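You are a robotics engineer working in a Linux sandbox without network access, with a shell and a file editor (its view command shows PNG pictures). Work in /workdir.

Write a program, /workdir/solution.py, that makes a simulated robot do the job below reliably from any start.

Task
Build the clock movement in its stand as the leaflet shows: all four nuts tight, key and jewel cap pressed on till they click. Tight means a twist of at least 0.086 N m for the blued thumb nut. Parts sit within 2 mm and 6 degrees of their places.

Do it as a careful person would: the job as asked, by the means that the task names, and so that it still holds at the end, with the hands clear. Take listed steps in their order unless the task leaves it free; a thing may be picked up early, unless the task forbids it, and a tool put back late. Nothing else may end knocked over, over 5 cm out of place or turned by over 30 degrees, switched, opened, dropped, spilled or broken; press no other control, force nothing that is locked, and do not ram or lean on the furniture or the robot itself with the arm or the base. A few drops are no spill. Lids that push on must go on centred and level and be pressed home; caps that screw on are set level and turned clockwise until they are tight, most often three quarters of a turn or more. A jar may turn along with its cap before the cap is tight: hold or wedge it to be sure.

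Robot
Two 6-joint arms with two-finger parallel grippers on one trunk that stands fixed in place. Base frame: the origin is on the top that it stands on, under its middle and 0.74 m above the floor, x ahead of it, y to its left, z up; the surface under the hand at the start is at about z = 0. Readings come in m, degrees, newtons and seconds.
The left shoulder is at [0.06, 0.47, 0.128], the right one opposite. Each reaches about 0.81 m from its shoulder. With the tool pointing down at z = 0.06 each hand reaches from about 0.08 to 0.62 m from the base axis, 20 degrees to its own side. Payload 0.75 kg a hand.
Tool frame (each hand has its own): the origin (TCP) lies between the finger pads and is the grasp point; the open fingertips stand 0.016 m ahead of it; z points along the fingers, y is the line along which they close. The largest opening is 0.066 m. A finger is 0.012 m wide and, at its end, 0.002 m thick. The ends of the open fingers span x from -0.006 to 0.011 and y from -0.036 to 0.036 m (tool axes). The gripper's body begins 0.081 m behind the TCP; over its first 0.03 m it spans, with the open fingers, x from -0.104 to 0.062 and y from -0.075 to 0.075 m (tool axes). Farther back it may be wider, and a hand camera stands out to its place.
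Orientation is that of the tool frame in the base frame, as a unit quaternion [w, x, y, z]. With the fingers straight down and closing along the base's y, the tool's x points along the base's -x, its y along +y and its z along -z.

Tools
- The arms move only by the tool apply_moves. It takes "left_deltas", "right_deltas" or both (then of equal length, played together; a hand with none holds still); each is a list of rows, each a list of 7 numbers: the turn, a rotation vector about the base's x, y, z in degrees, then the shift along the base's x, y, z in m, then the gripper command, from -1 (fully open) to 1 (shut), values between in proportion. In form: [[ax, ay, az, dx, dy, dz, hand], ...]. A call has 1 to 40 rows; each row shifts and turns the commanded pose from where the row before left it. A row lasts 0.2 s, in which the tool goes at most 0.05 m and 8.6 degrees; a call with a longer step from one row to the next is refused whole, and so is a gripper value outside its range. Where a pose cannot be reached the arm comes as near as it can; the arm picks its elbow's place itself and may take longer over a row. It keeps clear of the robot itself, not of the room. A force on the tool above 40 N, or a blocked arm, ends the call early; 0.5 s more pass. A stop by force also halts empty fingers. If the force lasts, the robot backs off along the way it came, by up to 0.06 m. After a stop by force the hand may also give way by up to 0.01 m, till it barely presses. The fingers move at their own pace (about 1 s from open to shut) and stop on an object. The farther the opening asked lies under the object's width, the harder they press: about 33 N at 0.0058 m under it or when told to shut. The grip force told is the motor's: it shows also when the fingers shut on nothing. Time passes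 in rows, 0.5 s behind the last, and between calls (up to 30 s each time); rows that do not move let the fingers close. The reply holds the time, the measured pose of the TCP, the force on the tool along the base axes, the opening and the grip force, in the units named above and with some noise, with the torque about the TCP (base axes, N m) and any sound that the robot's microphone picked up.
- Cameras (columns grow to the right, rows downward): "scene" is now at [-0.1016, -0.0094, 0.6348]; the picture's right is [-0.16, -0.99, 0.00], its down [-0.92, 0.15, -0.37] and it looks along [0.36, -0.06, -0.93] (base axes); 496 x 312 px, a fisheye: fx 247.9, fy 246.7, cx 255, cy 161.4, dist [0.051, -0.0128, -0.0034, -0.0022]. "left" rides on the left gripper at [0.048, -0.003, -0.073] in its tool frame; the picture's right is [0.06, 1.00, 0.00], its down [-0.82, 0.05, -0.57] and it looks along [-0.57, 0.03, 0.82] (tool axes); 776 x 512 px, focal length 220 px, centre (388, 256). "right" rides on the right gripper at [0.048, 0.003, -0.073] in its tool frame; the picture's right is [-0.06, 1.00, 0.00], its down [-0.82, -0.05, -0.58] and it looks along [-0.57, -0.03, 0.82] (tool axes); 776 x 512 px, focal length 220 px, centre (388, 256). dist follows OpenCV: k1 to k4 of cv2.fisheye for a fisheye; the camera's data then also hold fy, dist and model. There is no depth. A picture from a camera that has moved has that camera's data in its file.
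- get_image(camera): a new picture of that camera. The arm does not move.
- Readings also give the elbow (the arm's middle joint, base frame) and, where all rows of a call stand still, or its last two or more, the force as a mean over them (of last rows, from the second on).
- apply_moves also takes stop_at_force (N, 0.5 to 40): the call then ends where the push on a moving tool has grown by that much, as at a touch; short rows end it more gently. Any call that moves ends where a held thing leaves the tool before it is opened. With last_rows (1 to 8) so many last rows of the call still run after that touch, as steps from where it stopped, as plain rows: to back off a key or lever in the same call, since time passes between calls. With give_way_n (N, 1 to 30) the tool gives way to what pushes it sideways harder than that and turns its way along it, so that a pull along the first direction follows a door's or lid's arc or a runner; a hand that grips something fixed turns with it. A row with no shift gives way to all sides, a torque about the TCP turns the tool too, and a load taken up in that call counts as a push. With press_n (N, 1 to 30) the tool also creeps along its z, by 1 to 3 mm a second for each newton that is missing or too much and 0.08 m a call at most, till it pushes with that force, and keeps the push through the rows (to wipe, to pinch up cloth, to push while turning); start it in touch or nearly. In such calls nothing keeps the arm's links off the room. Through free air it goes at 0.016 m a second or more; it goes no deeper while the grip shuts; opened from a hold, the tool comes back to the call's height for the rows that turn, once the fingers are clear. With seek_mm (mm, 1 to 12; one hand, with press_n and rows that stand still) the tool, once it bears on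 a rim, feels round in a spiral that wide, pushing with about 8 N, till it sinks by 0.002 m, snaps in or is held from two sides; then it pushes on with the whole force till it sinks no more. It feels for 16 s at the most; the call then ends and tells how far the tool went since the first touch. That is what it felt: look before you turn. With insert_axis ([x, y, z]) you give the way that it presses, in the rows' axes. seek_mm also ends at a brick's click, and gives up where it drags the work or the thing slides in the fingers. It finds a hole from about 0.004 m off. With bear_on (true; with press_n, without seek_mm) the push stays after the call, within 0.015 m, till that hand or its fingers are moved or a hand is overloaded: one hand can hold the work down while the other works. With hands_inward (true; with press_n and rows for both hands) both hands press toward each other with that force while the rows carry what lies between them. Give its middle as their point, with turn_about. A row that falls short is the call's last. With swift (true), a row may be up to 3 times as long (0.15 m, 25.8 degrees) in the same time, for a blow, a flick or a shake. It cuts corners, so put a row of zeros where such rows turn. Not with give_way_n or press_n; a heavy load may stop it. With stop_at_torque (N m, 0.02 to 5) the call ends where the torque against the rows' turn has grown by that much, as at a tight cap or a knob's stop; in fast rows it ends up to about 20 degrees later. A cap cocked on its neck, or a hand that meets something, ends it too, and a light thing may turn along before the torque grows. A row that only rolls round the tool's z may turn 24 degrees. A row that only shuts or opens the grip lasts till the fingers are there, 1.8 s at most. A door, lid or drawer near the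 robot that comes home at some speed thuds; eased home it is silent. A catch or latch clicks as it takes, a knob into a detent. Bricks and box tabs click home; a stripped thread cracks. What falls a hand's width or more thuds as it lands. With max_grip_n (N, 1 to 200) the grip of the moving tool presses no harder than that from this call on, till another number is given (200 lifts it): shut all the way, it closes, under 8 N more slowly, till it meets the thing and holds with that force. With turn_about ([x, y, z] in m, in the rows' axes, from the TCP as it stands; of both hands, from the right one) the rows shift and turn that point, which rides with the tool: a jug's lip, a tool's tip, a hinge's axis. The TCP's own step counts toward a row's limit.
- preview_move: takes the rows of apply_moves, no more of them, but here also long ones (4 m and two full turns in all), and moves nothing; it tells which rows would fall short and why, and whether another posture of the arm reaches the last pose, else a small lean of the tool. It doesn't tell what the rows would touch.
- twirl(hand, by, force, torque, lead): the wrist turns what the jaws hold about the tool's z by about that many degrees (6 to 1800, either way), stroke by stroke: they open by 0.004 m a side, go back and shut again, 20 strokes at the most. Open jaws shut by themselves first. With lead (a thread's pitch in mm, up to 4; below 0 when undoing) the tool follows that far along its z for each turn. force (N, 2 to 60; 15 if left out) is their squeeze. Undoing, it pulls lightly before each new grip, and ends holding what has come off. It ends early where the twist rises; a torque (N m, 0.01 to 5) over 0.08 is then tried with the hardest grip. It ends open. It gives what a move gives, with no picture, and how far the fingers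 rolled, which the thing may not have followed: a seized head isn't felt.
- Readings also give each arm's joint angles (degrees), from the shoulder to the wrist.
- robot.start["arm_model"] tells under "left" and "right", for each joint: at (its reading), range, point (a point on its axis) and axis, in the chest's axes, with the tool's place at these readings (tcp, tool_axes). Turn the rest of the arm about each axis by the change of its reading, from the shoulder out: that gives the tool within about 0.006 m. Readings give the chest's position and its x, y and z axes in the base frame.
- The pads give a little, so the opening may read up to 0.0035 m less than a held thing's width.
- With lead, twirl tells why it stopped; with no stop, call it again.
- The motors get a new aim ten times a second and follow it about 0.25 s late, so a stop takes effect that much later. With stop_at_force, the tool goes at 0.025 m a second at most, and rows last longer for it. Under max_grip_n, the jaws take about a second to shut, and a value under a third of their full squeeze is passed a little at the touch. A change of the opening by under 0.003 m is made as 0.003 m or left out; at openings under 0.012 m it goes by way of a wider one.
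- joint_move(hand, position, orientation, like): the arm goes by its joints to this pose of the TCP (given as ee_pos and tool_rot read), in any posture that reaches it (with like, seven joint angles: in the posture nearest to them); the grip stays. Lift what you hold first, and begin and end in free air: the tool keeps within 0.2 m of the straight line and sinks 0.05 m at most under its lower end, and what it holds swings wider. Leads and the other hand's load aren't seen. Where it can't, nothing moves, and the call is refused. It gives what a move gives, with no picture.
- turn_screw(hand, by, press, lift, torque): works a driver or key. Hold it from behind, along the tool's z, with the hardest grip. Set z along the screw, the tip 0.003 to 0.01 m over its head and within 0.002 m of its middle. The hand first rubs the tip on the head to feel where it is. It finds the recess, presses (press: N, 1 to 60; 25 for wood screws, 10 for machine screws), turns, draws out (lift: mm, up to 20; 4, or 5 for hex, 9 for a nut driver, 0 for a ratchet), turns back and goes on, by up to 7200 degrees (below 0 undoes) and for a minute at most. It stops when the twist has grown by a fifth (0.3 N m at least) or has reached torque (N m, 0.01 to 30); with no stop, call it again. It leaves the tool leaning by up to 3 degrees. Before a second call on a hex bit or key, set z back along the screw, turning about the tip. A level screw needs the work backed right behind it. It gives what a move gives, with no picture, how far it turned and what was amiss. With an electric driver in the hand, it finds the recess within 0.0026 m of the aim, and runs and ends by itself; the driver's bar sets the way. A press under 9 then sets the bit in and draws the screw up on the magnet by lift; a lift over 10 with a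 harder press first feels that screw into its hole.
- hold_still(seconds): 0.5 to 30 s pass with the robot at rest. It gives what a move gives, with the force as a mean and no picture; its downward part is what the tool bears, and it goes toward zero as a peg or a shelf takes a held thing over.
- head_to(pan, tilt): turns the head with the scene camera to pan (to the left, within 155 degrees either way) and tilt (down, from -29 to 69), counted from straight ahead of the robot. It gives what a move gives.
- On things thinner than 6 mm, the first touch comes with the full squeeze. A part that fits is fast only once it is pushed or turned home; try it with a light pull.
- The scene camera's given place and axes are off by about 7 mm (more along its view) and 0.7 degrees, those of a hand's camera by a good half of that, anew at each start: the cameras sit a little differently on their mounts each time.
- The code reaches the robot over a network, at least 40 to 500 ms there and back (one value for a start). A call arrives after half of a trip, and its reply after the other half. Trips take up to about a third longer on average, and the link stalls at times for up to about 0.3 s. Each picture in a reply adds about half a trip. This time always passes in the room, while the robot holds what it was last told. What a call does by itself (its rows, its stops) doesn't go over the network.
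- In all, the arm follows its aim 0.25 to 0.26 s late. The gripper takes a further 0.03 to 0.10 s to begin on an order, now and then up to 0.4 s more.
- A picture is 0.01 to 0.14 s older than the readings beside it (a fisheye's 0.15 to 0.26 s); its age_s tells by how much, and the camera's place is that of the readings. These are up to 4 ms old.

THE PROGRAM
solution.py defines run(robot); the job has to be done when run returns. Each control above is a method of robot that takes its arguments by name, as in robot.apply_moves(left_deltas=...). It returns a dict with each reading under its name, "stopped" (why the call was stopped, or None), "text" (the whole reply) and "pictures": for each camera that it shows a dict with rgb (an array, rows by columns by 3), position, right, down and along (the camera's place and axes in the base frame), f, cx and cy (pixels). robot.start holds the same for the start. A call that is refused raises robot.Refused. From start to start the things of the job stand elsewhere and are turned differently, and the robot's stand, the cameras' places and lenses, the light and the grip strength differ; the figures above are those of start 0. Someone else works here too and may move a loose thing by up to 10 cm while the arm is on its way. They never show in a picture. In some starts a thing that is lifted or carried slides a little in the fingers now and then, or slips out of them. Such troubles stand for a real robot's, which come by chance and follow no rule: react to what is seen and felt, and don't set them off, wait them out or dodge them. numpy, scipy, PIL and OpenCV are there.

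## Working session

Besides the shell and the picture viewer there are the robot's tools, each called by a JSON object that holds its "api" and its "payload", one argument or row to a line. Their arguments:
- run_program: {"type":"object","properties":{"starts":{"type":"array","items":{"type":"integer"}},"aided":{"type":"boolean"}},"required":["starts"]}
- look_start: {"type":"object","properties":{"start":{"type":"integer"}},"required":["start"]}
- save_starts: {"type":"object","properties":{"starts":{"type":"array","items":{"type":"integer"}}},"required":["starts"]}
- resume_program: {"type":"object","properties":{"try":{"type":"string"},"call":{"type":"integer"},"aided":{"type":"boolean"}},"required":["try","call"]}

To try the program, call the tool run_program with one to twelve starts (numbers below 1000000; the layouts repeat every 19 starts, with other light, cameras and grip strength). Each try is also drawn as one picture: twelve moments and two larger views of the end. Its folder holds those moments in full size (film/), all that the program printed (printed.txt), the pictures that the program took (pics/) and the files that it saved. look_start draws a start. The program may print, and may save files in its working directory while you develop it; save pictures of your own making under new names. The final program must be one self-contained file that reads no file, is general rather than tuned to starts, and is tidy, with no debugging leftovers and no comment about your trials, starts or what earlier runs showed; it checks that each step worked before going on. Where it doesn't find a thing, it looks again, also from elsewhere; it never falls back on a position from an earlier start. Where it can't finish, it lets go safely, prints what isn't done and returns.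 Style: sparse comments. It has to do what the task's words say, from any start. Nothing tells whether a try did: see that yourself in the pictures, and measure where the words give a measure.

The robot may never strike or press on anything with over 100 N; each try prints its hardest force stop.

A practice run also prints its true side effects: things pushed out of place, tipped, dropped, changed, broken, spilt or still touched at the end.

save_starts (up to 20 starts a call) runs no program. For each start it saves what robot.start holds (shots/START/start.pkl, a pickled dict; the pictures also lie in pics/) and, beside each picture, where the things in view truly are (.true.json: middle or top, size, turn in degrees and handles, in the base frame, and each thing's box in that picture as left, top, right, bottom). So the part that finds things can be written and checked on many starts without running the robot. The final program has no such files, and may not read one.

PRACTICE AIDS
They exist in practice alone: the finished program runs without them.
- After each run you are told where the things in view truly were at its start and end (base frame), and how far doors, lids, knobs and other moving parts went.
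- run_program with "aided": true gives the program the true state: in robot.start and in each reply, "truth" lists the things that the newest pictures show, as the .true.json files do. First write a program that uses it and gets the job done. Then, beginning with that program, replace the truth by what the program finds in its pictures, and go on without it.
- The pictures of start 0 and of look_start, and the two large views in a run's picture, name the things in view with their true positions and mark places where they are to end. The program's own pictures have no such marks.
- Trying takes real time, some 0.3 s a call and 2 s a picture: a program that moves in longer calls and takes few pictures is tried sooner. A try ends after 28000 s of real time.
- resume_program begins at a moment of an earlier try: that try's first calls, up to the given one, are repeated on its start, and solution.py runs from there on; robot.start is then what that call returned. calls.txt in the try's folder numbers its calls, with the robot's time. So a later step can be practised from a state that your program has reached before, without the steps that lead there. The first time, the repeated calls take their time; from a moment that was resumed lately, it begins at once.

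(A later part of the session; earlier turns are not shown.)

```bash
cd /workdir; ls; wc -l src/*.py dev/*.py; cat runs/010_start6/printed.txt | head -120
```

```text
dev
pics
runs
shots
show.py
solution.py
src
start0
v
  101 src/a_geom.py
  264 src/b_vision.py
  141 src/c_arm.py
  158 src/d_shapes.py
  130 src/e_calib.py
   91 src/f_plan.py
  145 src/g_job.py
   17 dev/a1.py
   19 dev/a2.py
   12 dev/a3.py
   33 dev/a4.py
   18 dev/a5.py
   16 dev/a6.py
   38 dev/c1.py
   34 dev/c2.py
   36 dev/c3.py
   93 dev/c4.py
   40 dev/ex.py
   28 dev/kin.py
   52 dev/load.py
   14 dev/old.py
   29 dev/phys.py
   27 dev/plot.py
   48 dev/rig.py
   23 dev/t1.py
 1607 total

 spring barrel left 0.8 15
 look 0.76 0.67 [ 0.03  0.13  0.   -0.03 -0.09 -0.59] [128.81  78.59  -0.23]
 settle 1 [-0.13 -0.05 -0.12 -0.03 -0.03  0.65]
 shut 41.2 0.66 [ 0.38  0.84 -0.1  -0.03 -0.26 -0.09] 
 lift 41.2 0.67 [-0.12  0.19  0.04  0.02  0.   -0.01] [0.92 0.35 2.88 0.24 0.13 0.32]
 hover True [ 0.    0.    0.05 -0.03  0.13 -0.  ] 0.68 [-0.19  0.06  0.06  0.04  0.05 -0.05]
 settle 7 [-0.15  0.19  0.34  0.05 -0.59  0.6 ]
 hover True [ 0.   -0.    0.01 -0.04 -0.05  0.  ] 0.64 [-0.1   0.1   0.03  0.11  0.04 -0.16]
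 settle 6 [ 0.1  -0.06 -0.12 -0.12 -0.19  0.72]
  down [ 1.28  0.15 63.84] [ 0.1 -1.9  3.7] 
  down [ 1.22  0.01 61.34] [ 1.4 -2.   3.4] 
  down [ 1.57  0.97 60.56] [ 1.2 -4.4  9.7] 
  seek [ 1.69  2.45 54.97] [-1.4  4.4 -0.9] the left tool went since the first touch: [0.0017, -0.0001, -0.0055] | stopped in row 2 (left hand): it sank and bears again, or is held from two sides; the commanded pose is now the measured one
 in 0.26 [ 5.    4.79 -1.47  1.67 -1.39 -2.02]
  down [ 1.99  3.29 54.22] [-0.6  1.6 12.7] 
  down [ 3.57  5.48 52.71] [-2.8  5.2 24.2] 
  down [ 3.87  6.46 52.09] [-1.6  3.9 -0.6] stops so far: 1, the hardest at 45 N | stopped in row 5 (left hand): the force on the tool passed its limit at 45 N (the readings are from after the stop); the commanded pose is now the measured one
  down [ 3.91  6.41 52.04] [-3.3  4.8 16.9] stops so far: 1, the hardest at 45 N
  down [ 4.3   6.73 51.42] [-8.2 13.2 29.2] stops so far: 1, the hardest at 45 N
  down [ 5.02  7.53 50.98] [-3.1  5.7 -2.6] stops so far: 2, the hardest at 48 N | stopped in row 3 (left hand): the force on the tool passed its limit at 48 N (the readings are from after the stop); the commanded pose is now the measured one
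  down [ 5.02  7.35 50.51] [-3.2  3.8 15.8] stops so far: 2, the hardest at 48 N
  down [ 5.    7.16 34.42] [0.  1.3 6.7] stops so far: 2, the hardest at 48 N
 seated 0.61 [-0.49  0.62 -0.02  0.43  0.37 -0.04]

 large wheel left 1.3 15
 look 0.81 0.74 [ 0.03  0.09 -0.   -0.19  0.02  0.03] [187.98 347.27  -0.01]
 settle 1 [-0.27  0.02 -0.11 -0.13  0.55  0.38]
 shut 6.7 0.66 [ 0.77  0.79 -0.2  -0.5  -0.39  0.43] stops so far: 2, the hardest at 48 N
 lift 6.7 0.65 [-0.03  1.08  0.02  0.71  0.01 -0.18] [0.9  0.76 2.88 0.33 0.16 0.3 ]
 hover True [ 0.    0.   -0.05  0.38 -0.49  0.01] 0.65 [0.02 1.81 0.02 0.77 0.01 0.3 ]
 settle 7 [-0.07  0.08 -0.1   0.17  0.49  1.1 ]
 hover True [ 0.    0.    0.    0.06 -0.1   0.02] 0.68 [-0.25  0.28  0.09  0.02  0.17  0.23]
 settle 7 [ 0.12 -0.05  0.2   0.32  0.37  0.9 ]
  down [-0.65  0.29 41.91] [ 2.2 -2.1  3.2] stops so far: 2, the hardest at 48 N
  down [-0.39  0.62 41.22] [ 2.  -0.6  7.5] stops so far: 2, the hardest at 48 N
  down [ 0.08  0.2  37.23] [ 0.1 -1.1  3.9] stops so far: 2, the hardest at 48 N
 in 0.62 [ 0.24  0.6  -0.07  0.81 -0.17 -1.31]
  down [ 0.28  0.16 26.17] [ 1.  -2.4  4.7] stops so far: 2, the hardest at 48 N
  down [ 0.01 -0.13 14.01] [ 0.5 -1.1  4. ] stops so far: 2, the hardest at 48 N
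  down [-0.04 -0.24  1.66] [-0.2 -2.4  3.8] stops so far: 2, the hardest at 48 N
  down [ 0.14 -0.05 -0.53] [ 1.8 -2.   6.5] stops so far: 2, the hardest at 48 N
 seated 0.63 [-0.16 -0.55  0.04 -0.   -0.03  0.46]

 medium wheel left 0.8 15
 look 0.74 0.7 [-0.05 -0.02  0.    0.02  0.02  0.06] [384.04 194.12   7.8 ]
 settle 2 [-0.14 -0.18  0.18 -0.18  0.61  0.31]
 shut 6.2 0.62 [ 0.2   1.84 -0.06  0.99 -0.02  0.37] stops so far: 2, the hardest at 48 N
 lift 6.2 0.64 [ 0.03 -0.51 -0.01 -0.14 -0.05 -0.21] [0.93 1.15 2.88 0.54 0.22 0.42]
 hover True [-0.    0.01  0.05  0.13  0.24 -0.  ] 0.67 [-0.15 -0.24  0.05 -0.04  0.08 -0.15]
 settle 2 [ 0.3  -0.24  0.03 -0.09  0.29 -0.22]
 hover True [-0.    0.01 -0.01 -0.06 -0.04 -0.  ] 0.63 [ 0.03  0.82 -0.01  0.32 -0.03  0.18]
 settle 7 [ 0.2  -0.29 -0.3  -1.28 -0.19  1.09]
  down [ 1.01 -0.85 45.91] [ 1.9 -3.1  4.3] stops so far: 2, the hardest at 48 N
  down [ 1.46 -0.58 44.32] [ 0.4 -0.4  2.9] stops so far: 2, the hardest at 48 N
  down [ 0.44 -0.23 41.32] [ 0.1 -2.7  6.3] stops so far: 2, the hardest at 48 N
  seek [ 0.48  0.57 -0.67] [-4.6 -1.9  7.7] the left tool went since the first touch: [0.0005, 0.001, -0.0008] | stops so far: 2, the hardest at 48 N
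 in 0.39 [ 0.09  1.04 -0.03  0.69 -0.13 -1.24]
 seated 0.58 [-0.05 -0.28  0.03 -0.58  0.05  0.74]

 small wheel left 0.8 15
 look 0.77 0.72 [ 0.06  0.01 -0.    0.1   0.22  0.25] [190.78 188.44   0.44]
 settle 1 [-0.11 -0.24 -0.05  0.45 -0.46  0.75]
 shut 6.2 0.66 [ 0.06 -0.09 -0.02  0.12 -0.02 -0.08] stops so far: 2, the hardest at 48 N
 lift 6.2 0.65 [-0.01 -1.16 -0.   -0.6   0.02  0.04] [0.81 0.85 2.92 0.49 0.21 0.53]
 hover True [-0.    0.01  0.    0.05  0.74 -0.02] 0.6 [-0.11  0.02  0.03 -0.04  0.09  0.11]
 settle 6 [ 0.05  0.17  0.06  0.23 -0.09 -0.07]
 hover True [-0.    0.    0.03 -0.07  0.    0.  ] 0.61 [-0.02  0.61  0.01  0.41  0.05 -0.14]
 settle 7 [-0.28 -0.09 -0.06 -0.26  0.48  1.93]
  down [ 0.14 -0.04 46.64] [ 1.7 -4.9  3.1] stops so far: 2, the hardest at 48 N
  down [ 0.27  0.12 43.55] [ 3.6 -7.9  2. ] stops so far: 2, the hardest at 48 N
  down [ 0.59  0.42 41.67] [0.3 0.2 2.7] stops so far: 2, the hardest at 48 N
  seek [0.53 0.02 0.38] [ 2.8 -7.5  5. ] the left tool went since the first touch: [-0.0002, 0.0002, -0.0148] | stops so far: 2, the hardest at 48 N | stopped in row 2 (left hand): it sank and bears again, or is held from two sides; the commanded pose is now the measured one
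 in 0.46 [-0.82  0.34  0.21  0.17  0.45 -0.31]
 seated 0.61 [-0.2  -0.47  0.05  0.38 -0.08  0.32]

 escape wheel left 1.1 15
 look 0.63 0.59 [-0.1   0.02 -0.    0.1  -0.06 -0.16] [436.27 307.23  -0.09]
 settle 7 [-0.07 -0.1   0.01 -0.32 -0.03  0.64]
 shut 6.2 0.61 [-0.24  0.59  0.06 -0.27  0.4   0.88] stops so far: 2, the hardest at 48 N
 lift 6.2 0.65 [ 0.09 -1.9  -0.01 -1.3  -0.1   0.55] [0.78 0.85 2.91 0.53 0.16 1.01]
 hover True [-0.    0.    0.1   0.05  0.01 -0.  ] 0.65 [-0.22 -0.47  0.06 -0.33  0.1   0.15]
 settle 7 [ 0.1  -0.11  0.07  0.27 -0.11 -0.58]
 hover True [-0.    0.   -0.07 -0.11 -0.06  0.  ] 0.62 [ 0.15  0.22 -0.04  0.12 -0.08 -0.02]
 settle 7 [ 0.03  0.14  0.11  0.14  0.11 -0.57]
  down [-0.27  0.25 41.84] [  4.1 -11.2   2.9] stops so far: 2, the hardest at 48 N
  down [-0.11  0.05 38.65] [  7.1 -12.7   2.6] stops so far: 2, the hardest at 48 N
  down [-0.16 -0.08 36.75] [  6.4 -12.4   2.5] stops so far: 2, the hardest at 48 N
 in 0.6 [-0.09  0.57  0.02  0.38  0.03 -0.16]
  down [-0.51 -0.07 26.89] [ 5.4 -9.   2.2] stops so far: 2, the hardest at 48 N
  down [-0.24  0.11 18.24] [ 3.2 -7.7  3.1] stops so far: 2, the hardest at 48 N
  down [ 0.27 -0.04 11.68] [ 0.4 -3.   5.1] stops so far: 2, the hardest at 48 N
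  down [0.53 0.09 0.21] [ 2.7 -6.   7.5] stops so far: 2, the hardest at 48 N
 seated 0.67 [-0.16 -0.33  0.04  0.37 -0.1   0.66]

 pallet anchor left 2.5 15
 look 0.73 0.71 [-0.06  0.   -0.16 -0.14 -0.05  0.39] [453.82 101.25   0.14]
 settle 2 [ 0.32  0.05 -0.23 -0.18  0.66  0.04]
 shut 6.4 0.68 [ 0.9   1.03  0.08 -0.98 -0.53  1.75] stops so far: 2, the hardest at 48 N
 lift 6.4 0.71 [-1.04  1.03 -0.3  -0.26  0.58  1.41] [0.36 1.01 0.51 0.47 0.17 0.89]
 hover True [-0.    0.   -0.11  0.03 -0.18  0.  ] 0.81 [-0.02  0.59 -0.13 -0.31  0.07  0.96]
 settle 7 [-0.18 -0.15  0.01 -0.06 -0.35 -0.04]
 hover True [-0.    0.   -0.01 -0.08 -0.04 -0.  ] 0.77 [ 0.06 -0.42  0.29 -0.08  0.12 -0.18]
 settle 7 [-0.13 -0.15 -0.04 -0.86 -0.85 -0.26]
  down [ 1.23 -0.37 56.87] [ 2.7 -4.4  4. ] stops so far: 2, the hardest at 48 N
  down [ 1.14 -0.2  54.46] [ 2.1 -3.5  4.4] stops so far: 2, the hardest at 48 N
  down [ 1.37 -0.04 52.58] [ 2.2 -3.3  3.5] stops so far: 2, the hardest at 48 N
 in 0.73 [-0.28 -0.37 -0.44  0.39  0.04 -1.01]
  down [ 1.16  0.12 41.41] [ 1.6 -3.3  4.6] stops so far: 2, the hardest at 48 N
  down [ 2.03  0.01 31.01] [ 1.9 -5.5  5.2] stops so far: 2, the hardest at 48 N
  down [ 2.14  0.05 20.03] [ 2.3 -3.3  4.8] stops so far: 2, the hardest at 48 N
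  down [2.46 0.17 7.65] [ 1.2 -4.6  5.2] stops so far: 2, the hardest at 48 N
  down [ 2.57 -0.12  0.31] [ 2.6 -6.1  3.6] stops so far: 2, the hardest at 48 N
 seated 0.6 [-0.11  0.04 -0.02  0.53  0.44 -0.92]
```

```bash
cd /workdir; cat src/a_geom.py src/b_vision.py
```

```text
import copy
import functools
import itertools

import cv2
import numpy as np
from scipy.spatial.transform import Rotation

UP = np.array([0.0, 0.0, 1.0])
DOWN = np.diag([-1.0, 1.0, -1.0])


def unit(v):
    v = np.asarray(v, float)
    return v / np.maximum(np.linalg.norm(v, axis=-1, keepdims=True), 1e-12)


def norm(v):
    return float(np.linalg.norm(v))


def wrap(angle, period=360.0):
    return (angle + period / 2) % period - period / 2


def turn(degrees):
    return cv2.Rodrigues(np.radians(np.asarray(degrees, float)))[0]


def turn_of(matrix):
    return Rotation.from_matrix(matrix[:3, :3]).as_rotvec(degrees=True)


def rot_x(a):
    c, s = np.cos(np.radians(a)), np.sin(np.radians(a))
    return np.array([[1, 0, 0], [0, c, -s], [0, s, c]])


def rot_y(a):
    c, s = np.cos(np.radians(a)), np.sin(np.radians(a))
    return np.array([[c, 0, s], [0, 1, 0], [-s, 0, c]])


def rot_z(a):
    c, s = np.cos(np.radians(a)), np.sin(np.radians(a))
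    return np.array([[c, -s, 0], [s, c, 0], [0, 0, 1]])


def pose(rotation=None, position=(0, 0, 0)):
    t = np.eye(4)
    if rotation is not None:
        t[:3, :3] = rotation
    t[:3, 3] = position
    return t


def inverse(t):
    return pose(t[:3, :3].T, -t[:3, :3].T @ t[:3, 3])


def apply(t, points):
    return np.asarray(points, float) @ t[:3, :3].T + t[:3, 3]


def nudged(t, step):
    """Turns a pose about its own origin by step[:3] (degrees) and shifts it by step[3:]."""
    return pose(turn(step[:3]) @ t[:3, :3], t[:3, 3] + step[3:])


def shifted(t, offset):
    return pose(t[:3, :3], t[:3, 3] + offset)


def gap(a, b):
    """The step that nudges pose b onto pose a."""
    return np.r_[turn_of(a[:3, :3] @ b[:3, :3].T), a[:3, 3] - b[:3, 3]]


def heading(v):
    return float(np.degrees(np.arctan2(v[1], v[0])))


def angle_between(a, b):
    return float(np.degrees(np.arccos(np.clip(unit(a) @ unit(b), -1, 1))))


def swing(a, b):
    """The smallest rotation that takes direction a to direction b."""
    return turn(unit(np.cross(a, b)) * angle_between(a, b))


def both_halves(axes):
    """Applies a rotation to both halves of a step."""
    return np.kron(np.eye(2), axes[:3, :3])


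def lever(arm):
    """Carries a step over to a point that lies arm away."""
    carry = np.eye(6)
    carry[3:, :3] = np.radians(np.cross(np.eye(3), arm)).T
    return carry
class Shape:
    """Edge samples and occluding solids of a rigid thing, in mm."""

    def __init__(self, spacing=1.2):
        self.spacing = spacing
        self.rows = np.zeros((0, 16))
        self.solids = np.zeros((0, 7))

    def _add(self, points, tangent, outward, side=0, radius=0, sign=0, weight=1, face=(0, 0, 0)):
        n = len(points)
        columns = [points, np.broadcast_to(tangent, (n, 3)), np.broadcast_to(outward, (n, 3))]
        columns += [np.broadcast_to(v, (n,))[:, None] for v in (side, radius, sign, weight)]
        self.rows = np.vstack([self.rows, np.hstack(columns + [np.broadcast_to(face, (n, 3))])])
        return self

    def ring(self, radius, z, at=(0, 0), arc=(0, 360), upright=False, **kind):
        n = max(3, int(np.radians(arc[1] - arc[0]) * max(radius, 2.5) / self.spacing + 0.37))
        a = np.radians(arc[0] + (arc[1] - arc[0]) * (np.arange(n) + 0.5) / n)
        out = np.c_[np.cos(a), np.sin(a), 0 * a]
        points, tangent = out * radius + [at[0], at[1], z], np.cross(UP, out)
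        order = [0, 2, 1] if upright else [0, 1, 2]
        return self._add(points[:, order], tangent[:, order], out[:, order], **kind)

    def line(self, a, b, outward, **kind):
        a, b = np.array(a, float), np.array(b, float)
        n = max(1, int(norm(b - a) / self.spacing + 0.37))
        points = a + (b - a) * ((np.arange(n) + 0.5) / n)[:, None]
        return self._add(points, unit(b - a), np.array(outward, float), **kind)

    def wall(self, radius, z0, z1, at=(0, 0), **kind):
        for side in (-1, 1):
            self.line((*at, z0), (*at, z1), UP, side=side, radius=radius, **kind)
        return self

    def solid(self, radius, z0, z1, at=(0, 0), bore=-1, upright=False):
        self.solids = np.vstack([self.solids, [*at, radius, bore, z0, z1, upright]])
        return self

    def joined(self, other, offset, edges=True):
        both = Shape(self.spacing)
        rows, solids = other.rows.copy(), other.solids.copy()
        rows[:, :3] += offset
        for s in solids:
            x, y, z = np.array(offset)[[0, 2, 1]] if s[6] else offset
            s[[0, 1, 4, 5]] += x, y, z, z
        both.rows = np.vstack([self.rows, rows]) if edges else self.rows
        both.solids = np.vstack([self.solids, solids])
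        return both

    def cloud(self):
        """Points all over the solids' surfaces, about a millimetre apart."""
        parts = []
        for x, y, radius, _, z0, z1, upright in self.solids:
            n = int(2 * np.pi * radius) + 1
            rim = np.c_[np.cos(np.arange(n) * 2 * np.pi / n), np.sin(np.arange(n) * 2 * np.pi / n), np.zeros(n)] * radius
            layers = [lattice(radius, 1.0) + UP * z for z in (z0, z1)] + [rim + UP * z for z in np.linspace(z0, z1, int(z1 - z0) + 2)]
            parts.append((np.vstack(layers) + [x, y, 0])[:, [0, 2, 1] if upright else [0, 1, 2]])
        return np.vstack(parts)

    def hides(self, points, eye, margin=-0.08):
        hidden = np.zeros(len(points), bool)
        for upright, order in ((0, [0, 1, 2]), (1, [0, 2, 1])):
            s = self.solids[self.solids[:, 6] == upright]
            if not len(s):
                continue
            p = points[:, order]
            d = eye[order] - p
            dz = np.where(np.abs(d[:, 2:]) < 1e-6, 1e-6, d[:, 2:])
            t0, t1 = (s[:, 4] - margin - p[:, 2:]) / dz, (s[:, 5] + margin - p[:, 2:]) / dz
            lo, hi = np.clip(np.minimum(t0, t1), 0, 1), np.clip(np.maximum(t0, t1), 0, 1)
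            x, y = p[:, :1] - s[:, 0], p[:, 1:2] - s[:, 1]
            dx, dy = d[:, :1], d[:, 1:2]
            t = np.clip(-(x * dx + y * dy) / (dx * dx + dy * dy + 1e-9), lo, hi)
            near, first, last = (np.hypot(x + k * dx, y + k * dy) for k in (t, lo, hi))
            hidden |= ((hi > lo) & (near < s[:, 2] + margin) & (np.maximum(first, last) > s[:, 3] - margin)).any(1)
        return hidden

    def seen_from(self, eye):
        """Sample points and their outward directions, with silhouettes placed for this eye."""
        points, outward = self.rows[:, :3].copy(), self.rows[:, 6:9].copy()
        wall = self.rows[:, 9] != 0
        d = eye[:2] - points[wall, :2]
        radius = self.rows[wall, 10]
        spread = np.arccos(np.minimum(radius / np.maximum(np.hypot(*d.T), 1e-6), 1))
        a = np.arctan2(d[:, 1], d[:, 0]) + self.rows[wall, 9] * spread
        outward[wall] = np.c_[np.cos(a), np.sin(a), 0 * a]
        points[wall] += outward[wall] * radius[:, None]
        return points, outward


def sample(image, uv):
    flat = uv.reshape(uv.shape[0], -1, 2).astype(np.float32)
    values = cv2.remap(image, flat, None, cv2.INTER_LINEAR, borderMode=cv2.BORDER_REPLICATE)
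    return values.reshape(uv.shape[:-1] + image.shape[2:])


class View:
    """A hand camera's picture with its colour gradients."""

    def __init__(self, picture):
        self.rgb = picture["rgb"][:400].copy()
        self.f = picture["f"]
        self.centre = np.array([picture["cx"], picture["cy"]]) - 0.5
        self.size = np.array(self.rgb.shape[1::-1])
        axes = np.c_[picture["right"], picture["down"], picture["along"]]
        self.read = pose(Rotation.from_matrix(axes).as_matrix(), np.array(picture["position"]) * 1000)
        self.pose = self.read
        self.blocked = np.zeros(self.rgb.shape[:2], np.uint8)
        mix = np.float32([[0.35, 0.45, 0.2], [0.8, -0.8, 0], [0.35, 0.35, -0.7]])
        colour = cv2.GaussianBlur(cv2.transform(self.rgb.astype(np.float32), mix), (0, 0), 0.6)
        self.dx = cv2.Scharr(colour, -1, 1, 0).astype(np.int16)
        self.dy = cv2.Scharr(colour, -1, 0, 1).astype(np.int16)
        self.level = cv2.blur(colour[..., 0], (7, 7)).astype(np.uint8)

    def mask_fingers(self, lens, width):
        for side in (-1, 1):
            corners = np.array(FINGER_OUTLINE) * [1, side, 1] + [0, side * width / 2, 0]
            uv = self.pixels(apply(inverse(lens), corners))
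            below = [[uv[-1, 0], 2000], [uv[0, 0], 2000]]
            cv2.fillPoly(self.blocked, [np.vstack([uv, below]).round().astype(np.int32)], 1)
        self.blocked = cv2.dilate(self.blocked, np.ones((5, 5)))

    def edge_maps(self):
        """Edge clarity for eight directions of the normal, widened by a pixel or two."""
        dx, dy = self.dx.astype(np.float32) / 32, self.dy.astype(np.float32) / 32
        ones = np.ones((1, 3), np.float32)
        xx, xy, yy = (cv2.GaussianBlur(cv2.transform(p, ones), (3, 3), 0.6) for p in (dx * dx, dx * dy, dy * dy))
        half, maps = (1.5 + np.float32(0.035) * self.level) ** 2, []
        for a in np.arange(8) * np.pi / 8:
            c, s = float(np.cos(a)), float(np.sin(a))
            across = np.maximum(c * c * xx + 2 * c * s * xy + s * s * yy, 0)
            net = np.maximum(np.sqrt(across) - 1.5 * np.sqrt(np.maximum(xx + yy - across, 0)), 0) ** 2
            clarity = (255 * net / (net + half)).astype(np.uint8) * (1 - self.blocked)
            maps.append(cv2.GaussianBlur(clarity, (0, 0), 0.8))
        return np.array(maps)

    def pixels(self, in_camera):
        return in_camera[..., :2] / np.maximum(in_camera[..., 2:], 1.0) * self.f + self.centre

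    def project(self, points):
        return self.pixels(apply(inverse(self.pose), points))

    def rays(self, uv):
        flat = (np.asarray(uv, float) - self.centre) / self.f
        return np.concatenate([flat, np.ones_like(flat[..., :1])], -1) @ self.pose[:3, :3].T

    def on_level(self, uv, z):
        ray = self.rays(uv)
        return self.pose[:3, 3] + ray * ((z - self.pose[2, 3]) / np.minimum(ray[..., 2:], -1e-3))

    def clear(self, uv):
        inside = np.all((uv > 2) & (uv < self.size - 3), -1)
        at = np.clip(uv + 0.5, 0, self.size - 1).astype(int)
        return inside & (self.blocked[at[..., 1], at[..., 0]] == 0)

    def outline(self, shape, where, eye=None):
        """The visible edge samples: index, point in the camera's frame, pixel and outward pixel normal."""
        to_camera = inverse(self.pose if eye is None else eye) @ where
        origin = inverse(to_camera)[:3, 3]
        points, outward = shape.seen_from(origin)
        seen = apply(to_camera, points)
        uv = self.pixels(seen)
        along = self.pixels(apply(to_camera, points + 0.1 * shape.rows[:, 3:6])) - uv
        away = self.pixels(apply(to_camera, points + 0.1 * outward)) - uv
        normal = unit(along[:, ::-1] * [1, -1])
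        normal *= np.where((normal * away).sum(1) < 0, -1, 1)[:, None]
        length = np.linalg.norm(along, axis=1) * 10 * seen[:, 2] / self.f
        facing = (shape.rows[:, 13:] * (origin - points)).sum(1) >= 0
        keep = np.flatnonzero(self.clear(uv) & facing & (seen[:, 2] > 15) & (length > 0.15))
        keep = keep[~shape.hides(points[keep], origin)]
        weight = shape.rows[keep, 12] * np.minimum(length[keep], 1)
        return keep, seen[keep], uv[keep], normal[keep], weight

    def strength(self, uv, normal, sign):
        """How clearly an edge with this normal runs through each pixel, from 0 to 1, and its raw slope."""
        tangent = normal[..., ::-1] * [1, -1]
        gx = sum(sample(self.dx, uv + k * tangent) for k in (-1, 0, 1)) / 96
        gy = sum(sample(self.dy, uv + k * tangent) for k in (-1, 0, 1)) / 96
        across = gx * normal[..., :1] + gy * normal[..., 1:]
        slope = np.linalg.norm(across, axis=-1)
        askew = np.linalg.norm(gx * tangent[..., :1] + gy * tangent[..., 1:], axis=-1)
        net = np.maximum(slope - askew, 0) * np.where(sign * across[..., 0] > 0, 0.15, 1)
        half = 1.5 + 0.035 * sample(self.level, uv)
        return net ** 2 / (net ** 2 + half ** 2), slope

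    def nearest_edges(self, uv, normal, sign, reach):
        steps = np.arange(-np.ceil(reach) - 1, np.ceil(reach) + 1.1, 0.5)
        line = uv[:, None] + steps[:, None] * normal[:, None]
        clarity, slope = self.strength(line, normal[:, None], sign[:, None])
        left, mid, right = slope[:, :-4], slope[:, 2:-2], slope[:, 4:]
        peak = (mid >= slope[:, 1:-3]) & (mid > slope[:, 3:-1]) & self.clear(line[:, 2:-2])
        offset = steps[2:-2] + np.clip(0.5 * (left - right) / np.minimum(left - 2 * mid + right, -1e-3), -0.5, 0.5)
        merit = peak * clarity[:, 2:-2] * mid ** 0.5 * np.exp(-(offset / reach) ** 2 * 1.5)
        at = np.arange(len(uv)), merit.argmax(1)
        return offset[at], (peak * clarity[:, 2:-2])[at]


class Fit:
    def __init__(self, where, info, score, seen):
        self.pose, self.info, self.score, self.seen = where, info, score, seen


def fit(shape, views, where, prior=None, centre=None, reaches=(5, 3.5, 2.5, 2, 1.5, 1.5)):
    """Moves a shape's pose onto the edges in the views; prior is an information matrix about centre."""
    centre = where if centre is None else centre
    prior = np.eye(6) * 1e-4 if prior is None else prior
    info, score, seen = prior, 0.0, 0.0
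    for reach in reaches:
        slopes, offsets, weights, counts = [], [], [], []
        for view in views:
            keep, points, uv, normal, weight = view.outline(shape, where)
            if not len(keep):
                continue
            offset, clarity = view.nearest_edges(uv, normal, shape.rows[keep, 11], reach)
            depth = points[:, 2:]
            pull = np.c_[normal, -(normal * points[:, :2]).sum(1, keepdims=True) / depth] * view.f / depth
            pull = pull @ view.pose[:3, :3].T
            arm = apply(view.pose, points) - where[:3, 3]
            slopes.append(np.c_[np.radians(np.cross(arm, pull)), pull])
            offsets.append(offset)
            weights.append(weight * clarity)
            counts.append(weight)
        if not slopes:
            return Fit(where, prior, 0.0, 0.0)
        slopes, offsets, weights, counts = map(np.concatenate, (slopes, offsets, weights, counts))
        drift, step, scale = gap(where, centre), np.zeros(6), 0.35 * reach
        for _ in range(4):
            w = weights / (1 + ((offsets - slopes @ step) / scale) ** 2) / (scale + 0.3) ** 2
            info = slopes.T @ (slopes * w[:, None]) + prior
            step = np.linalg.solve(info, slopes.T @ (w * offsets) - prior @ drift)
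        where = nudged(where, step)
        seen = counts.sum() / shape.rows[:, 12].sum()
        score = (weights * np.exp(-((offsets - slopes @ step) / 1.0) ** 2)).sum() / counts.sum()
    return Fit(where, info, score, seen)


def scan(shape, views, where, offsets):
    """A quick edge score of the shape shifted by each of the offsets."""
    total, count = np.zeros(len(offsets)), 1e-6
    for view in views:
        _, _, uv, normal, weight = view.outline(shape, where)
        if weight.sum() < 0.15 * shape.rows[:, 12].sum():
            continue
        moved = view.project(where[:3, 3] + offsets) - view.project(where[:3, 3])
        at = np.clip(uv + moved[:, None] + 0.5, 0, view.size - 1).astype(int)
        direction = np.round(np.arctan2(normal[:, 1], normal[:, 0]) * 8 / np.pi).astype(int) % 8
        total += view.edge_maps[direction, at[..., 1], at[..., 0]] @ weight / 255
        count += weight.sum()
    return total / count


def lattice(radius, step):
    k = np.arange(-(radius // step), radius // step + 1) * step
    points = np.array([(x, y, 0) for x in k for y in k], float)
    return points[np.hypot(points[:, 0], points[:, 1]) <= radius]


def spread(turns, shifts, axes=np.eye(3)):
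    """The information matrix of independent errors (degrees, mm) along the given axes."""
    info = np.zeros((6, 6))
    info[:3, :3] = axes @ np.diag(1 / (np.ones(3) * turns) ** 2) @ axes.T
    info[3:, 3:] = axes @ np.diag(1 / (np.ones(3) * shifts) ** 2) @ axes.T
    return info
```

```bash
cd /workdir; cat src/c_arm.py src/d_shapes.py
```

```text
JOINT_LOW = np.array([-170, -100, 8, -170, 8, -170])
JOINT_HIGH = np.array([170, 66, 172, 170, 122, 170])
LENS = {side: pose(Rotation.from_matrix([[-0.06 * side, -0.8163, -0.5745], [0.9982, -0.049 * side, -0.0344 * side],
                                         [0, -0.5755, 0.8178]]).as_matrix(), (47.7, 3.25 * side, -73.3))
        for side in (1, -1)}


def shoulder(side):
    return np.array([60.0, -470.0 * side, 128.0])


def chain(side, q):
    """The tool's pose for six joint angles, with each joint's axis and a point on it."""
    top = shoulder(side)
    base = rot_z(side * q[0])
    upper = base @ rot_y(q[1])
    elbow = top + upper @ [60, 0, 300]
    fore = upper @ rot_y(q[2] - 90)
    wrist = elbow + fore[:, 0] * 300
    rolled = fore @ rot_x(side * q[3])
    hand = rolled @ rot_y(q[4]) @ rot_x(side * q[5])
    axes = np.array([side * UP, base[:, 1], base[:, 1], side * fore[:, 0], rolled[:, 1], side * hand[:, 0]])
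    tool = pose(np.c_[-hand[:, 2], hand[:, 1], hand[:, 0]], wrist + 200 * hand[:, 0])
    return tool, axes, np.array([top, top, elbow, wrist, wrist, wrist])


def forward(side, q):
    return chain(side, q)[0]


def joints_for(side, tool, longest=598.0):
    """Joint angles that reach a tool pose with the elbow up, or None."""
    x, y, z = tool[:3, 3] - 200 * tool[:3, 2] - shoulder(side)
    out, upper = np.hypot(x, y), np.hypot(60, 300)
    span = np.hypot(out, z)
    if not 190 < span < longest:
        return None
    rise = np.arctan2(z, out) + np.arccos((upper ** 2 + span ** 2 - 300 ** 2) / (2 * upper * span))
    dip = np.degrees(np.arctan2(upper * np.sin(rise) - z, out - upper * np.cos(rise)))
    swivel, lean = heading((x, y)), np.degrees(np.arctan2(300, 60) - rise)
    hand = (rot_z(swivel) @ rot_y(dip)).T @ np.c_[tool[:3, 2], tool[:3, 1], -tool[:3, 0]]
    q = np.array([side * swivel, lean, dip + 90 - lean, side * heading((-hand[2, 0], hand[1, 0])),
                  np.degrees(np.arccos(np.clip(hand[0, 0], -1, 1))), side * heading((hand[0, 2], hand[0, 1]))])
    return q if np.all((q > JOINT_LOW) & (q < JOINT_HIGH)) else None


def hand_axes(yaw, pitch=0.0, roll=0.0):
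    """Tool axes with the fingers leaning by pitch toward the heading yaw and the camera behind them."""
    return rot_z(yaw) @ rot_y(-pitch) @ rot_x(roll) @ DOWN


class Arm:
    """One arm, moved and read in calibrated coordinates (mm, degrees)."""

    def __init__(self, robot, name, on_reply):
        self.robot, self.name, self.on_reply = robot, name, on_reply
        self.side = 1 if name == "right" else -1
        self.errors = np.zeros(12)
        self.grip = -1.0
        self.take(robot.start)

    def take(self, reply):
        w, x, y, z = reply[self.name + "_tool_rot"]
        self.read = pose(Rotation.from_quat([x, y, z, w]).as_matrix(), np.array(reply[self.name + "_ee_pos"]) * 1000)
        self.q = np.delete(reply[self.name + "_joint angles"], 2).astype(float)
        self.width = reply[self.name + "_width"] * 1000
        self.force = np.array(reply[self.name + "_force"])
        self.torque = np.array(reply[self.name + "_torque"])
        self.stopped, self.text = reply.get("stopped"), reply.get("text", "")

    def correction(self, q):
        return forward(self.side, q + self.errors[:6]) @ inverse(forward(self.side, q))

    @property
    def mount_error(self):
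        return pose(turn(self.errors[6:9]), self.errors[9:])

    @property
    def lens(self):
        return LENS[self.side] @ self.mount_error

    @property
    def tool(self):
        return self.correction(self.q) @ self.read

    def place(self, view):
        view.pose = self.correction(view.q) @ view.read @ self.mount_error
        return view

    def as_read(self, target):
        q = joints_for(self.side, target, 605)
        return inverse(self.correction(self.q if q is None else q - self.errors[:6])) @ target

    def call(self, control, **arguments):
        self.on_reply(getattr(self.robot, control)(**arguments))

    def rows(self, steps, **options):
        for first in range(0, len(steps), 40):
            rows = [[*map(float, s[:3]), *(float(v) / 1000 for v in s[3:]), self.grip] for s in steps[first:first + 40]]
            self.call("apply_moves", **{self.name + "_deltas": rows}, **options)
            if self.stopped:
                return False
        return True

    def steps_through(self, targets, speed=30.0, turning=8.0):
        steps, last = [], self.read
        for target in map(self.as_read, targets):
            step = gap(target, last)
            n = int(max(norm(step[:3]) / turning, norm(step[3:]) / speed)) + 1
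            steps += [step / n] * n
            last = target
        return steps

    def line(self, *targets, speed=30.0, rest=0, **options):
        return self.rows(self.steps_through(targets, speed) + [np.zeros(6)] * rest, **options)

    def arc(self, begin, end):
        """Poses along a joint-space path that sinks no lower than its lower end."""
        first, last = (joints_for(self.side, tool, 605) for tool in (begin, end))
        if last is None:
            return [end]
        first = self.q + self.errors[:6] if first is None else first
        n, floor = int(np.abs(last - first).max() / 4) + 1, min(begin[2, 3], end[2, 3])
        path = [forward(self.side, first + (last - first) * (k + 1) / n) for k in range(n)]
        return [shifted(tool, UP * max(0, floor - tool[2, 3])) for tool in path]

    def sweep(self, target):
        return self.line(*self.arc(self.tool, target), speed=45)

    def set_opening(self, width, **options):
        self.grip = float(np.clip(1 - width / 33, -1, 1))
        self.rows([np.zeros(6)], **options)

    def look(self):
        view = View(self.robot.get_image(camera=self.name)["pictures"][self.name])
        return self.adopt(view)

    def adopt(self, view):
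        view.arm, view.q, view.width = self, self.q, self.width
        view.mask_fingers(self.lens, self.width)
        return self.place(view)
PLATE_TOP = 24.0
ARBOR = (-50.2, 0.0)
PINS = [(-22.0, 0.0), (2.66, 0.0), (24.3, 0.0), (43.45, 0.0), (62.5, 0.0)]
STUDS = [(x, y) for x in (-50.2, 13.5) for y in (-33.1, 33.1)]
FINGER_OUTLINE = [(-25.2, 6.6, -50), (-1.6, 0, 15.2), (7.3, 0.1, 15.5), (8.2, 1.7, 15.5), (17.2, 21.2, -29),
                  (25.5, 19, -38), (25.5, 200, -38)]


def finger_shape(width):
    shape = Shape(1.3)
    for side in (-1, 1):
        for a, b, outward in (((6.4, 0.11, 15.43), (-0.7, 0.01, 15.22), (0, -side, 0)),
                              ((-2.3, 0.2, 13.2), (-22.9, 5.96, -43.5), (0, -side, 0)),
                              ((8.5, 2.27, 14.04), (15.03, 16.49, -18.23), (1, 0, 0))):
            shape.line(*[(x, side * (width / 2 + y), z) for x, y, z in (a, b)], outward, sign=-1)
    return shape


def plate_shape(pins=True):
    shape, long, wide, corner = Shape(2.0), 78, 42, 8.2
    for k in (-1, 1):
        shape.line((corner - long, k * wide, 0), (long - corner, k * wide, 0), (0, k, 0), sign=1)
        shape.line((k * long, corner - wide, 0), (k * long, wide - corner, 0), (k, 0, 0), sign=1)
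        shape.line((-80, k * 49.85, -5), (80, k * 49.85, -5), (0, k, 0), weight=0.5)
        shape.line((k * 87.75, -44, -5), (k * 87.75, 44, -5), (k, 0, 0), weight=0.5)
    for (i, j), start in zip(((1, 1), (-1, 1), (-1, -1), (1, -1)), (0, 90, 180, 270)):
        shape.ring(corner, 0, (i * (long - corner), j * (wide - corner)), (start, start + 90), sign=1)
    posts = [(ARBOR, 2.25, 62, 1.45), (PINS[4], 1.27, 57.7, 0.7)]
    posts += [(at, 1.27, 43.1, 0.7) for at in PINS[:4]] + [(at, 2.25, 53, 1.6) for at in STUDS]
    for at, radius, height, tip in posts * pins:
        shape.wall(radius, 1, 38, at).ring(radius, 0, at, sign=-1).ring(tip, height, at, weight=2)
        shape.solid(radius, 0, height - 1.5, at).solid(tip, 0, height, at)
    return shape


def tube(shape, radius, z0, z1, bore=0.0, foot=0.5):
    shape.wall(radius, z0 + 0.3, z1 - 0.3).solid(radius, z0, z1).ring(radius, z1)
    if foot:
        shape.ring(radius, z0, weight=foot)
    if bore:
        shape.ring(bore, z1, sign=-1, weight=2, face=UP)
    return shape


def barrel_shape():
    shape = tube(tube(Shape(1.5), 4.97, 16.1, 20, 2.6), 20.8, 3.4, 16.1)
    return shape.ring(23.4, 3.4, weight=0.4).solid(23.4, 0.8, 3.4)


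def wheel_shape(level, outer, inner):
    shape = tube(Shape(1.0), 3.55, level + 1, 37, 1.41, foot=0).ring(outer, level, weight=0.4)
    shape.ring(inner, level, face=UP).ring(inner, level - 2, face=-UP).solid(outer, level - 2, level, bore=inner)
    shape.ring(5.66, level, weight=0.5).solid(5.4, level - 2, level)
    return shape.wall(4.4, 1, level - 4, weight=0.7).solid(4.4, 0, level - 2).ring(4.4, 0, weight=0.3)


def anchor_shape():
    shape = Shape(0.8).wall(3.87, 0.3, 36.7, weight=0.5).ring(3.87, 0, weight=0.5).ring(3.87, 37)
    shape.solid(3.87, 0, 37).ring(1.48, 37, sign=-1, weight=2)
    for k in (-1, 1):
        knees = np.array([(-0.05, 3.8 * k), (-4.97, 11.78 * k), (-12.98, 14.08 * k)])
        for a, b in zip(knees, knees[1:]):
            bar(shape, a, b, 1.49, 29.9, 32, 0.8)
    return shape


def bar(shape, a, b, half, z0, z1, trim):
    a, b = np.array(a, float), np.array(b, float)
    along = np.r_[unit(b - a), 0]
    for out in (np.cross(UP, along), np.cross(along, UP)):
        for z, weight in ((z1, 1), (z0, 0.5)):
            shape.line(np.r_[a, z] + out * half + along * trim, np.r_[b, z] + out * half - along * trim, out, weight=weight)
    for t in np.linspace(0, 1, int(norm(b - a) / half * 1.2) + 2):
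        shape.solid(half, z0, z1, a + (b - a) * t)


def pillar_shape():
    shape = Shape(1.0).wall(4.75, 5, 15).wall(4.75, 23, 33).wall(5.55, 18, 20).solid(4.75, 0, 35)
    shape.ring(5.45, 37.5).wall(5.45, 35, 37.5).solid(5.45, 35, 37.5, bore=3.6).ring(3.43, 38, sign=-1, weight=1.5, face=UP)
    return shape.ring(5.45, 0.5).wall(5.45, 0.5, 3).solid(5.45, 0.5, 3).ring(3.43, 0, sign=-1, weight=1.5, face=-UP)


def bridge_shape(plain, jewelled, bars):
    shape = Shape(1.2)
    for at in plain + jewelled:
        shape.ring(6.8, 5, at).ring(6.8, 0, at, weight=0.5).solid(6.8, 0, 5, at)
        if at in plain:
            shape.ring(2.85, 5, at, weight=1.5)
        else:
            shape.ring(3.7, 5, at, weight=1.5).ring(1.94, 5, at, sign=-1)
    for a, b in bars:
        bar(shape, a, b, 4.85, 0, 4.6, 6)
    return shape


def nut_shape():
    shape = tube(Shape(1.0), 9, 3.9, 11, 2.77, foot=0.4).solid(6, 0, 3.9)
    return shape.ring(2.77, 0, sign=-1, weight=2, face=-UP)


def ratchet_shape():
    return tube(Shape(1.0), 6.44, 3.6, 8, 2.64).ring(14.5, 3.6).ring(14.5, 0.7).solid(14.5, 0.7, 3.6)


def balance_shape():
    shape = tube(Shape(1.0), 4.24, 6, 9, 1.52, foot=0).solid(4.24, 0, 9).solid(16.04, 3, 6.1, bore=13.2)
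    return shape.ring(16.04, 6.1).ring(13.2, 6.1).ring(16.04, 3, weight=0.6)


def cap_shape():
    return tube(Shape(0.8), 5.5, 0, 7.66, foot=0.6).ring(2.73, 8, weight=1.5)


def key_shape():
    shape = Shape(1.0).wall(4.74, 0.3, 16).solid(4.74, 0, 16).ring(4.74, 0).ring(3.87, 20.1, weight=0.7).solid(3.87, 0, 20.1)
    for at in ((-12.65, 22.2), (12.65, 22.2)):
        shape.solid(9.25, -1.8, 1.8, at, upright=True)
        for k in (-1, 1):
            shape.ring(9.25, 1.8 * k, at, upright=True, face=(0, k, 0))
    return shape


class Kind:
    """A kind of part: its shape, where the fingertips take it, and its seats as (x, y, z, top of the pin)."""

    def __init__(self, name, shape, grips, seats, period=0, headings=None):
        self.name, self.shape, self.grips, self.seats, self.period = name, shape, grips, seats, period
        self.headings = headings or range(0, 360, 15)
        self.cloud = shape.cloud()
        self.height = self.cloud[:, 2].max()
        self.middle = np.array([0, 0, self.height / 2])
        self.radius = np.hypot(*self.cloud[:, :2].T).max()


def wheel_kind(name, pin, level, outer, inner, tips):
    return Kind(name, wheel_shape(level, outer, inner), [((0, 0, tips), 7)], [(*PINS[pin], 0, 43.1)])


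PLATE, PLATE_RIM = plate_shape(), plate_shape(False)
ENDS, JEWELS = [(0, -33.1), (0, 33.1)], [(x - 13.5, 0) for x, _ in PINS]
SPOKES = [((0, 0), end) for end in ENDS]
BAR_GRIPS = [((0, y, 1.5), 9.7) for y in (-17, 17)]
BARREL = Kind("spring barrel", barrel_shape(), [((0, 0, 8.5), 41.6)], [(*ARBOR, 0, 62)])
LARGE = wheel_kind("large wheel", 0, 19.55, 20.05, 17.16, 28)
MEDIUM = wheel_kind("medium wheel", 1, 23.6, 17, 14.16, 29.5)
SMALL = wheel_kind("small wheel", 2, 27.65, 14.5, 11.63, 32)
ESCAPE = wheel_kind("escape wheel", 3, 31.65, 10.35, 8.07, 34.3)
ANCHOR = Kind("pallet anchor", anchor_shape(), [((0, 0, 34.3), 7.7)], [(*PINS[4], 0, 57.7)], 360)
PILLAR = Kind("pillar", pillar_shape(), [((0, 0, 28), 10)], [(*at, 0, 53) for at in STUDS])
CROSS = Kind("cross bridge", bridge_shape(ENDS, JEWELS, SPOKES + [JEWELS[:2], JEWELS[2:4], JEWELS[3:]]), BAR_GRIPS,
             [(13.5, 0, 38, 57.7)], 360, (90, 270))
STRAIGHT = Kind("straight bridge", bridge_shape(ENDS + [(0, 0)], [], SPOKES), BAR_GRIPS, [(*ARBOR, 38, 62)], 180, (90, 270))
NUT = Kind("thumb nut", nut_shape(), [((0, 0, 6), 18.5)], [(*at, 43, 53) for at in STUDS])
BALANCE = Kind("balance wheel", balance_shape(), [((0, 0, 3.5), 32)], [(*PINS[4], 43, 57.7)])
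RATCHET = Kind("ratchet wheel", ratchet_shape(), [((0, 0, 5.4), 12.9)], [(*ARBOR, 43, 62)])
CAP = Kind("jewel cap", cap_shape(), [((0, 0, 3.5), 11.5)], [(*PINS[4], 52, 57.7)])
KEY = Kind("winding key", key_shape(), [((0, 0, 7.5), 9.5)], [(*ARBOR, 51, 62)], 180, (90, 270))
ORDER = [BARREL, LARGE, MEDIUM, SMALL, ESCAPE, ANCHOR, PILLAR, CROSS, STRAIGHT, NUT, BALANCE, RATCHET, CAP, KEY]
```

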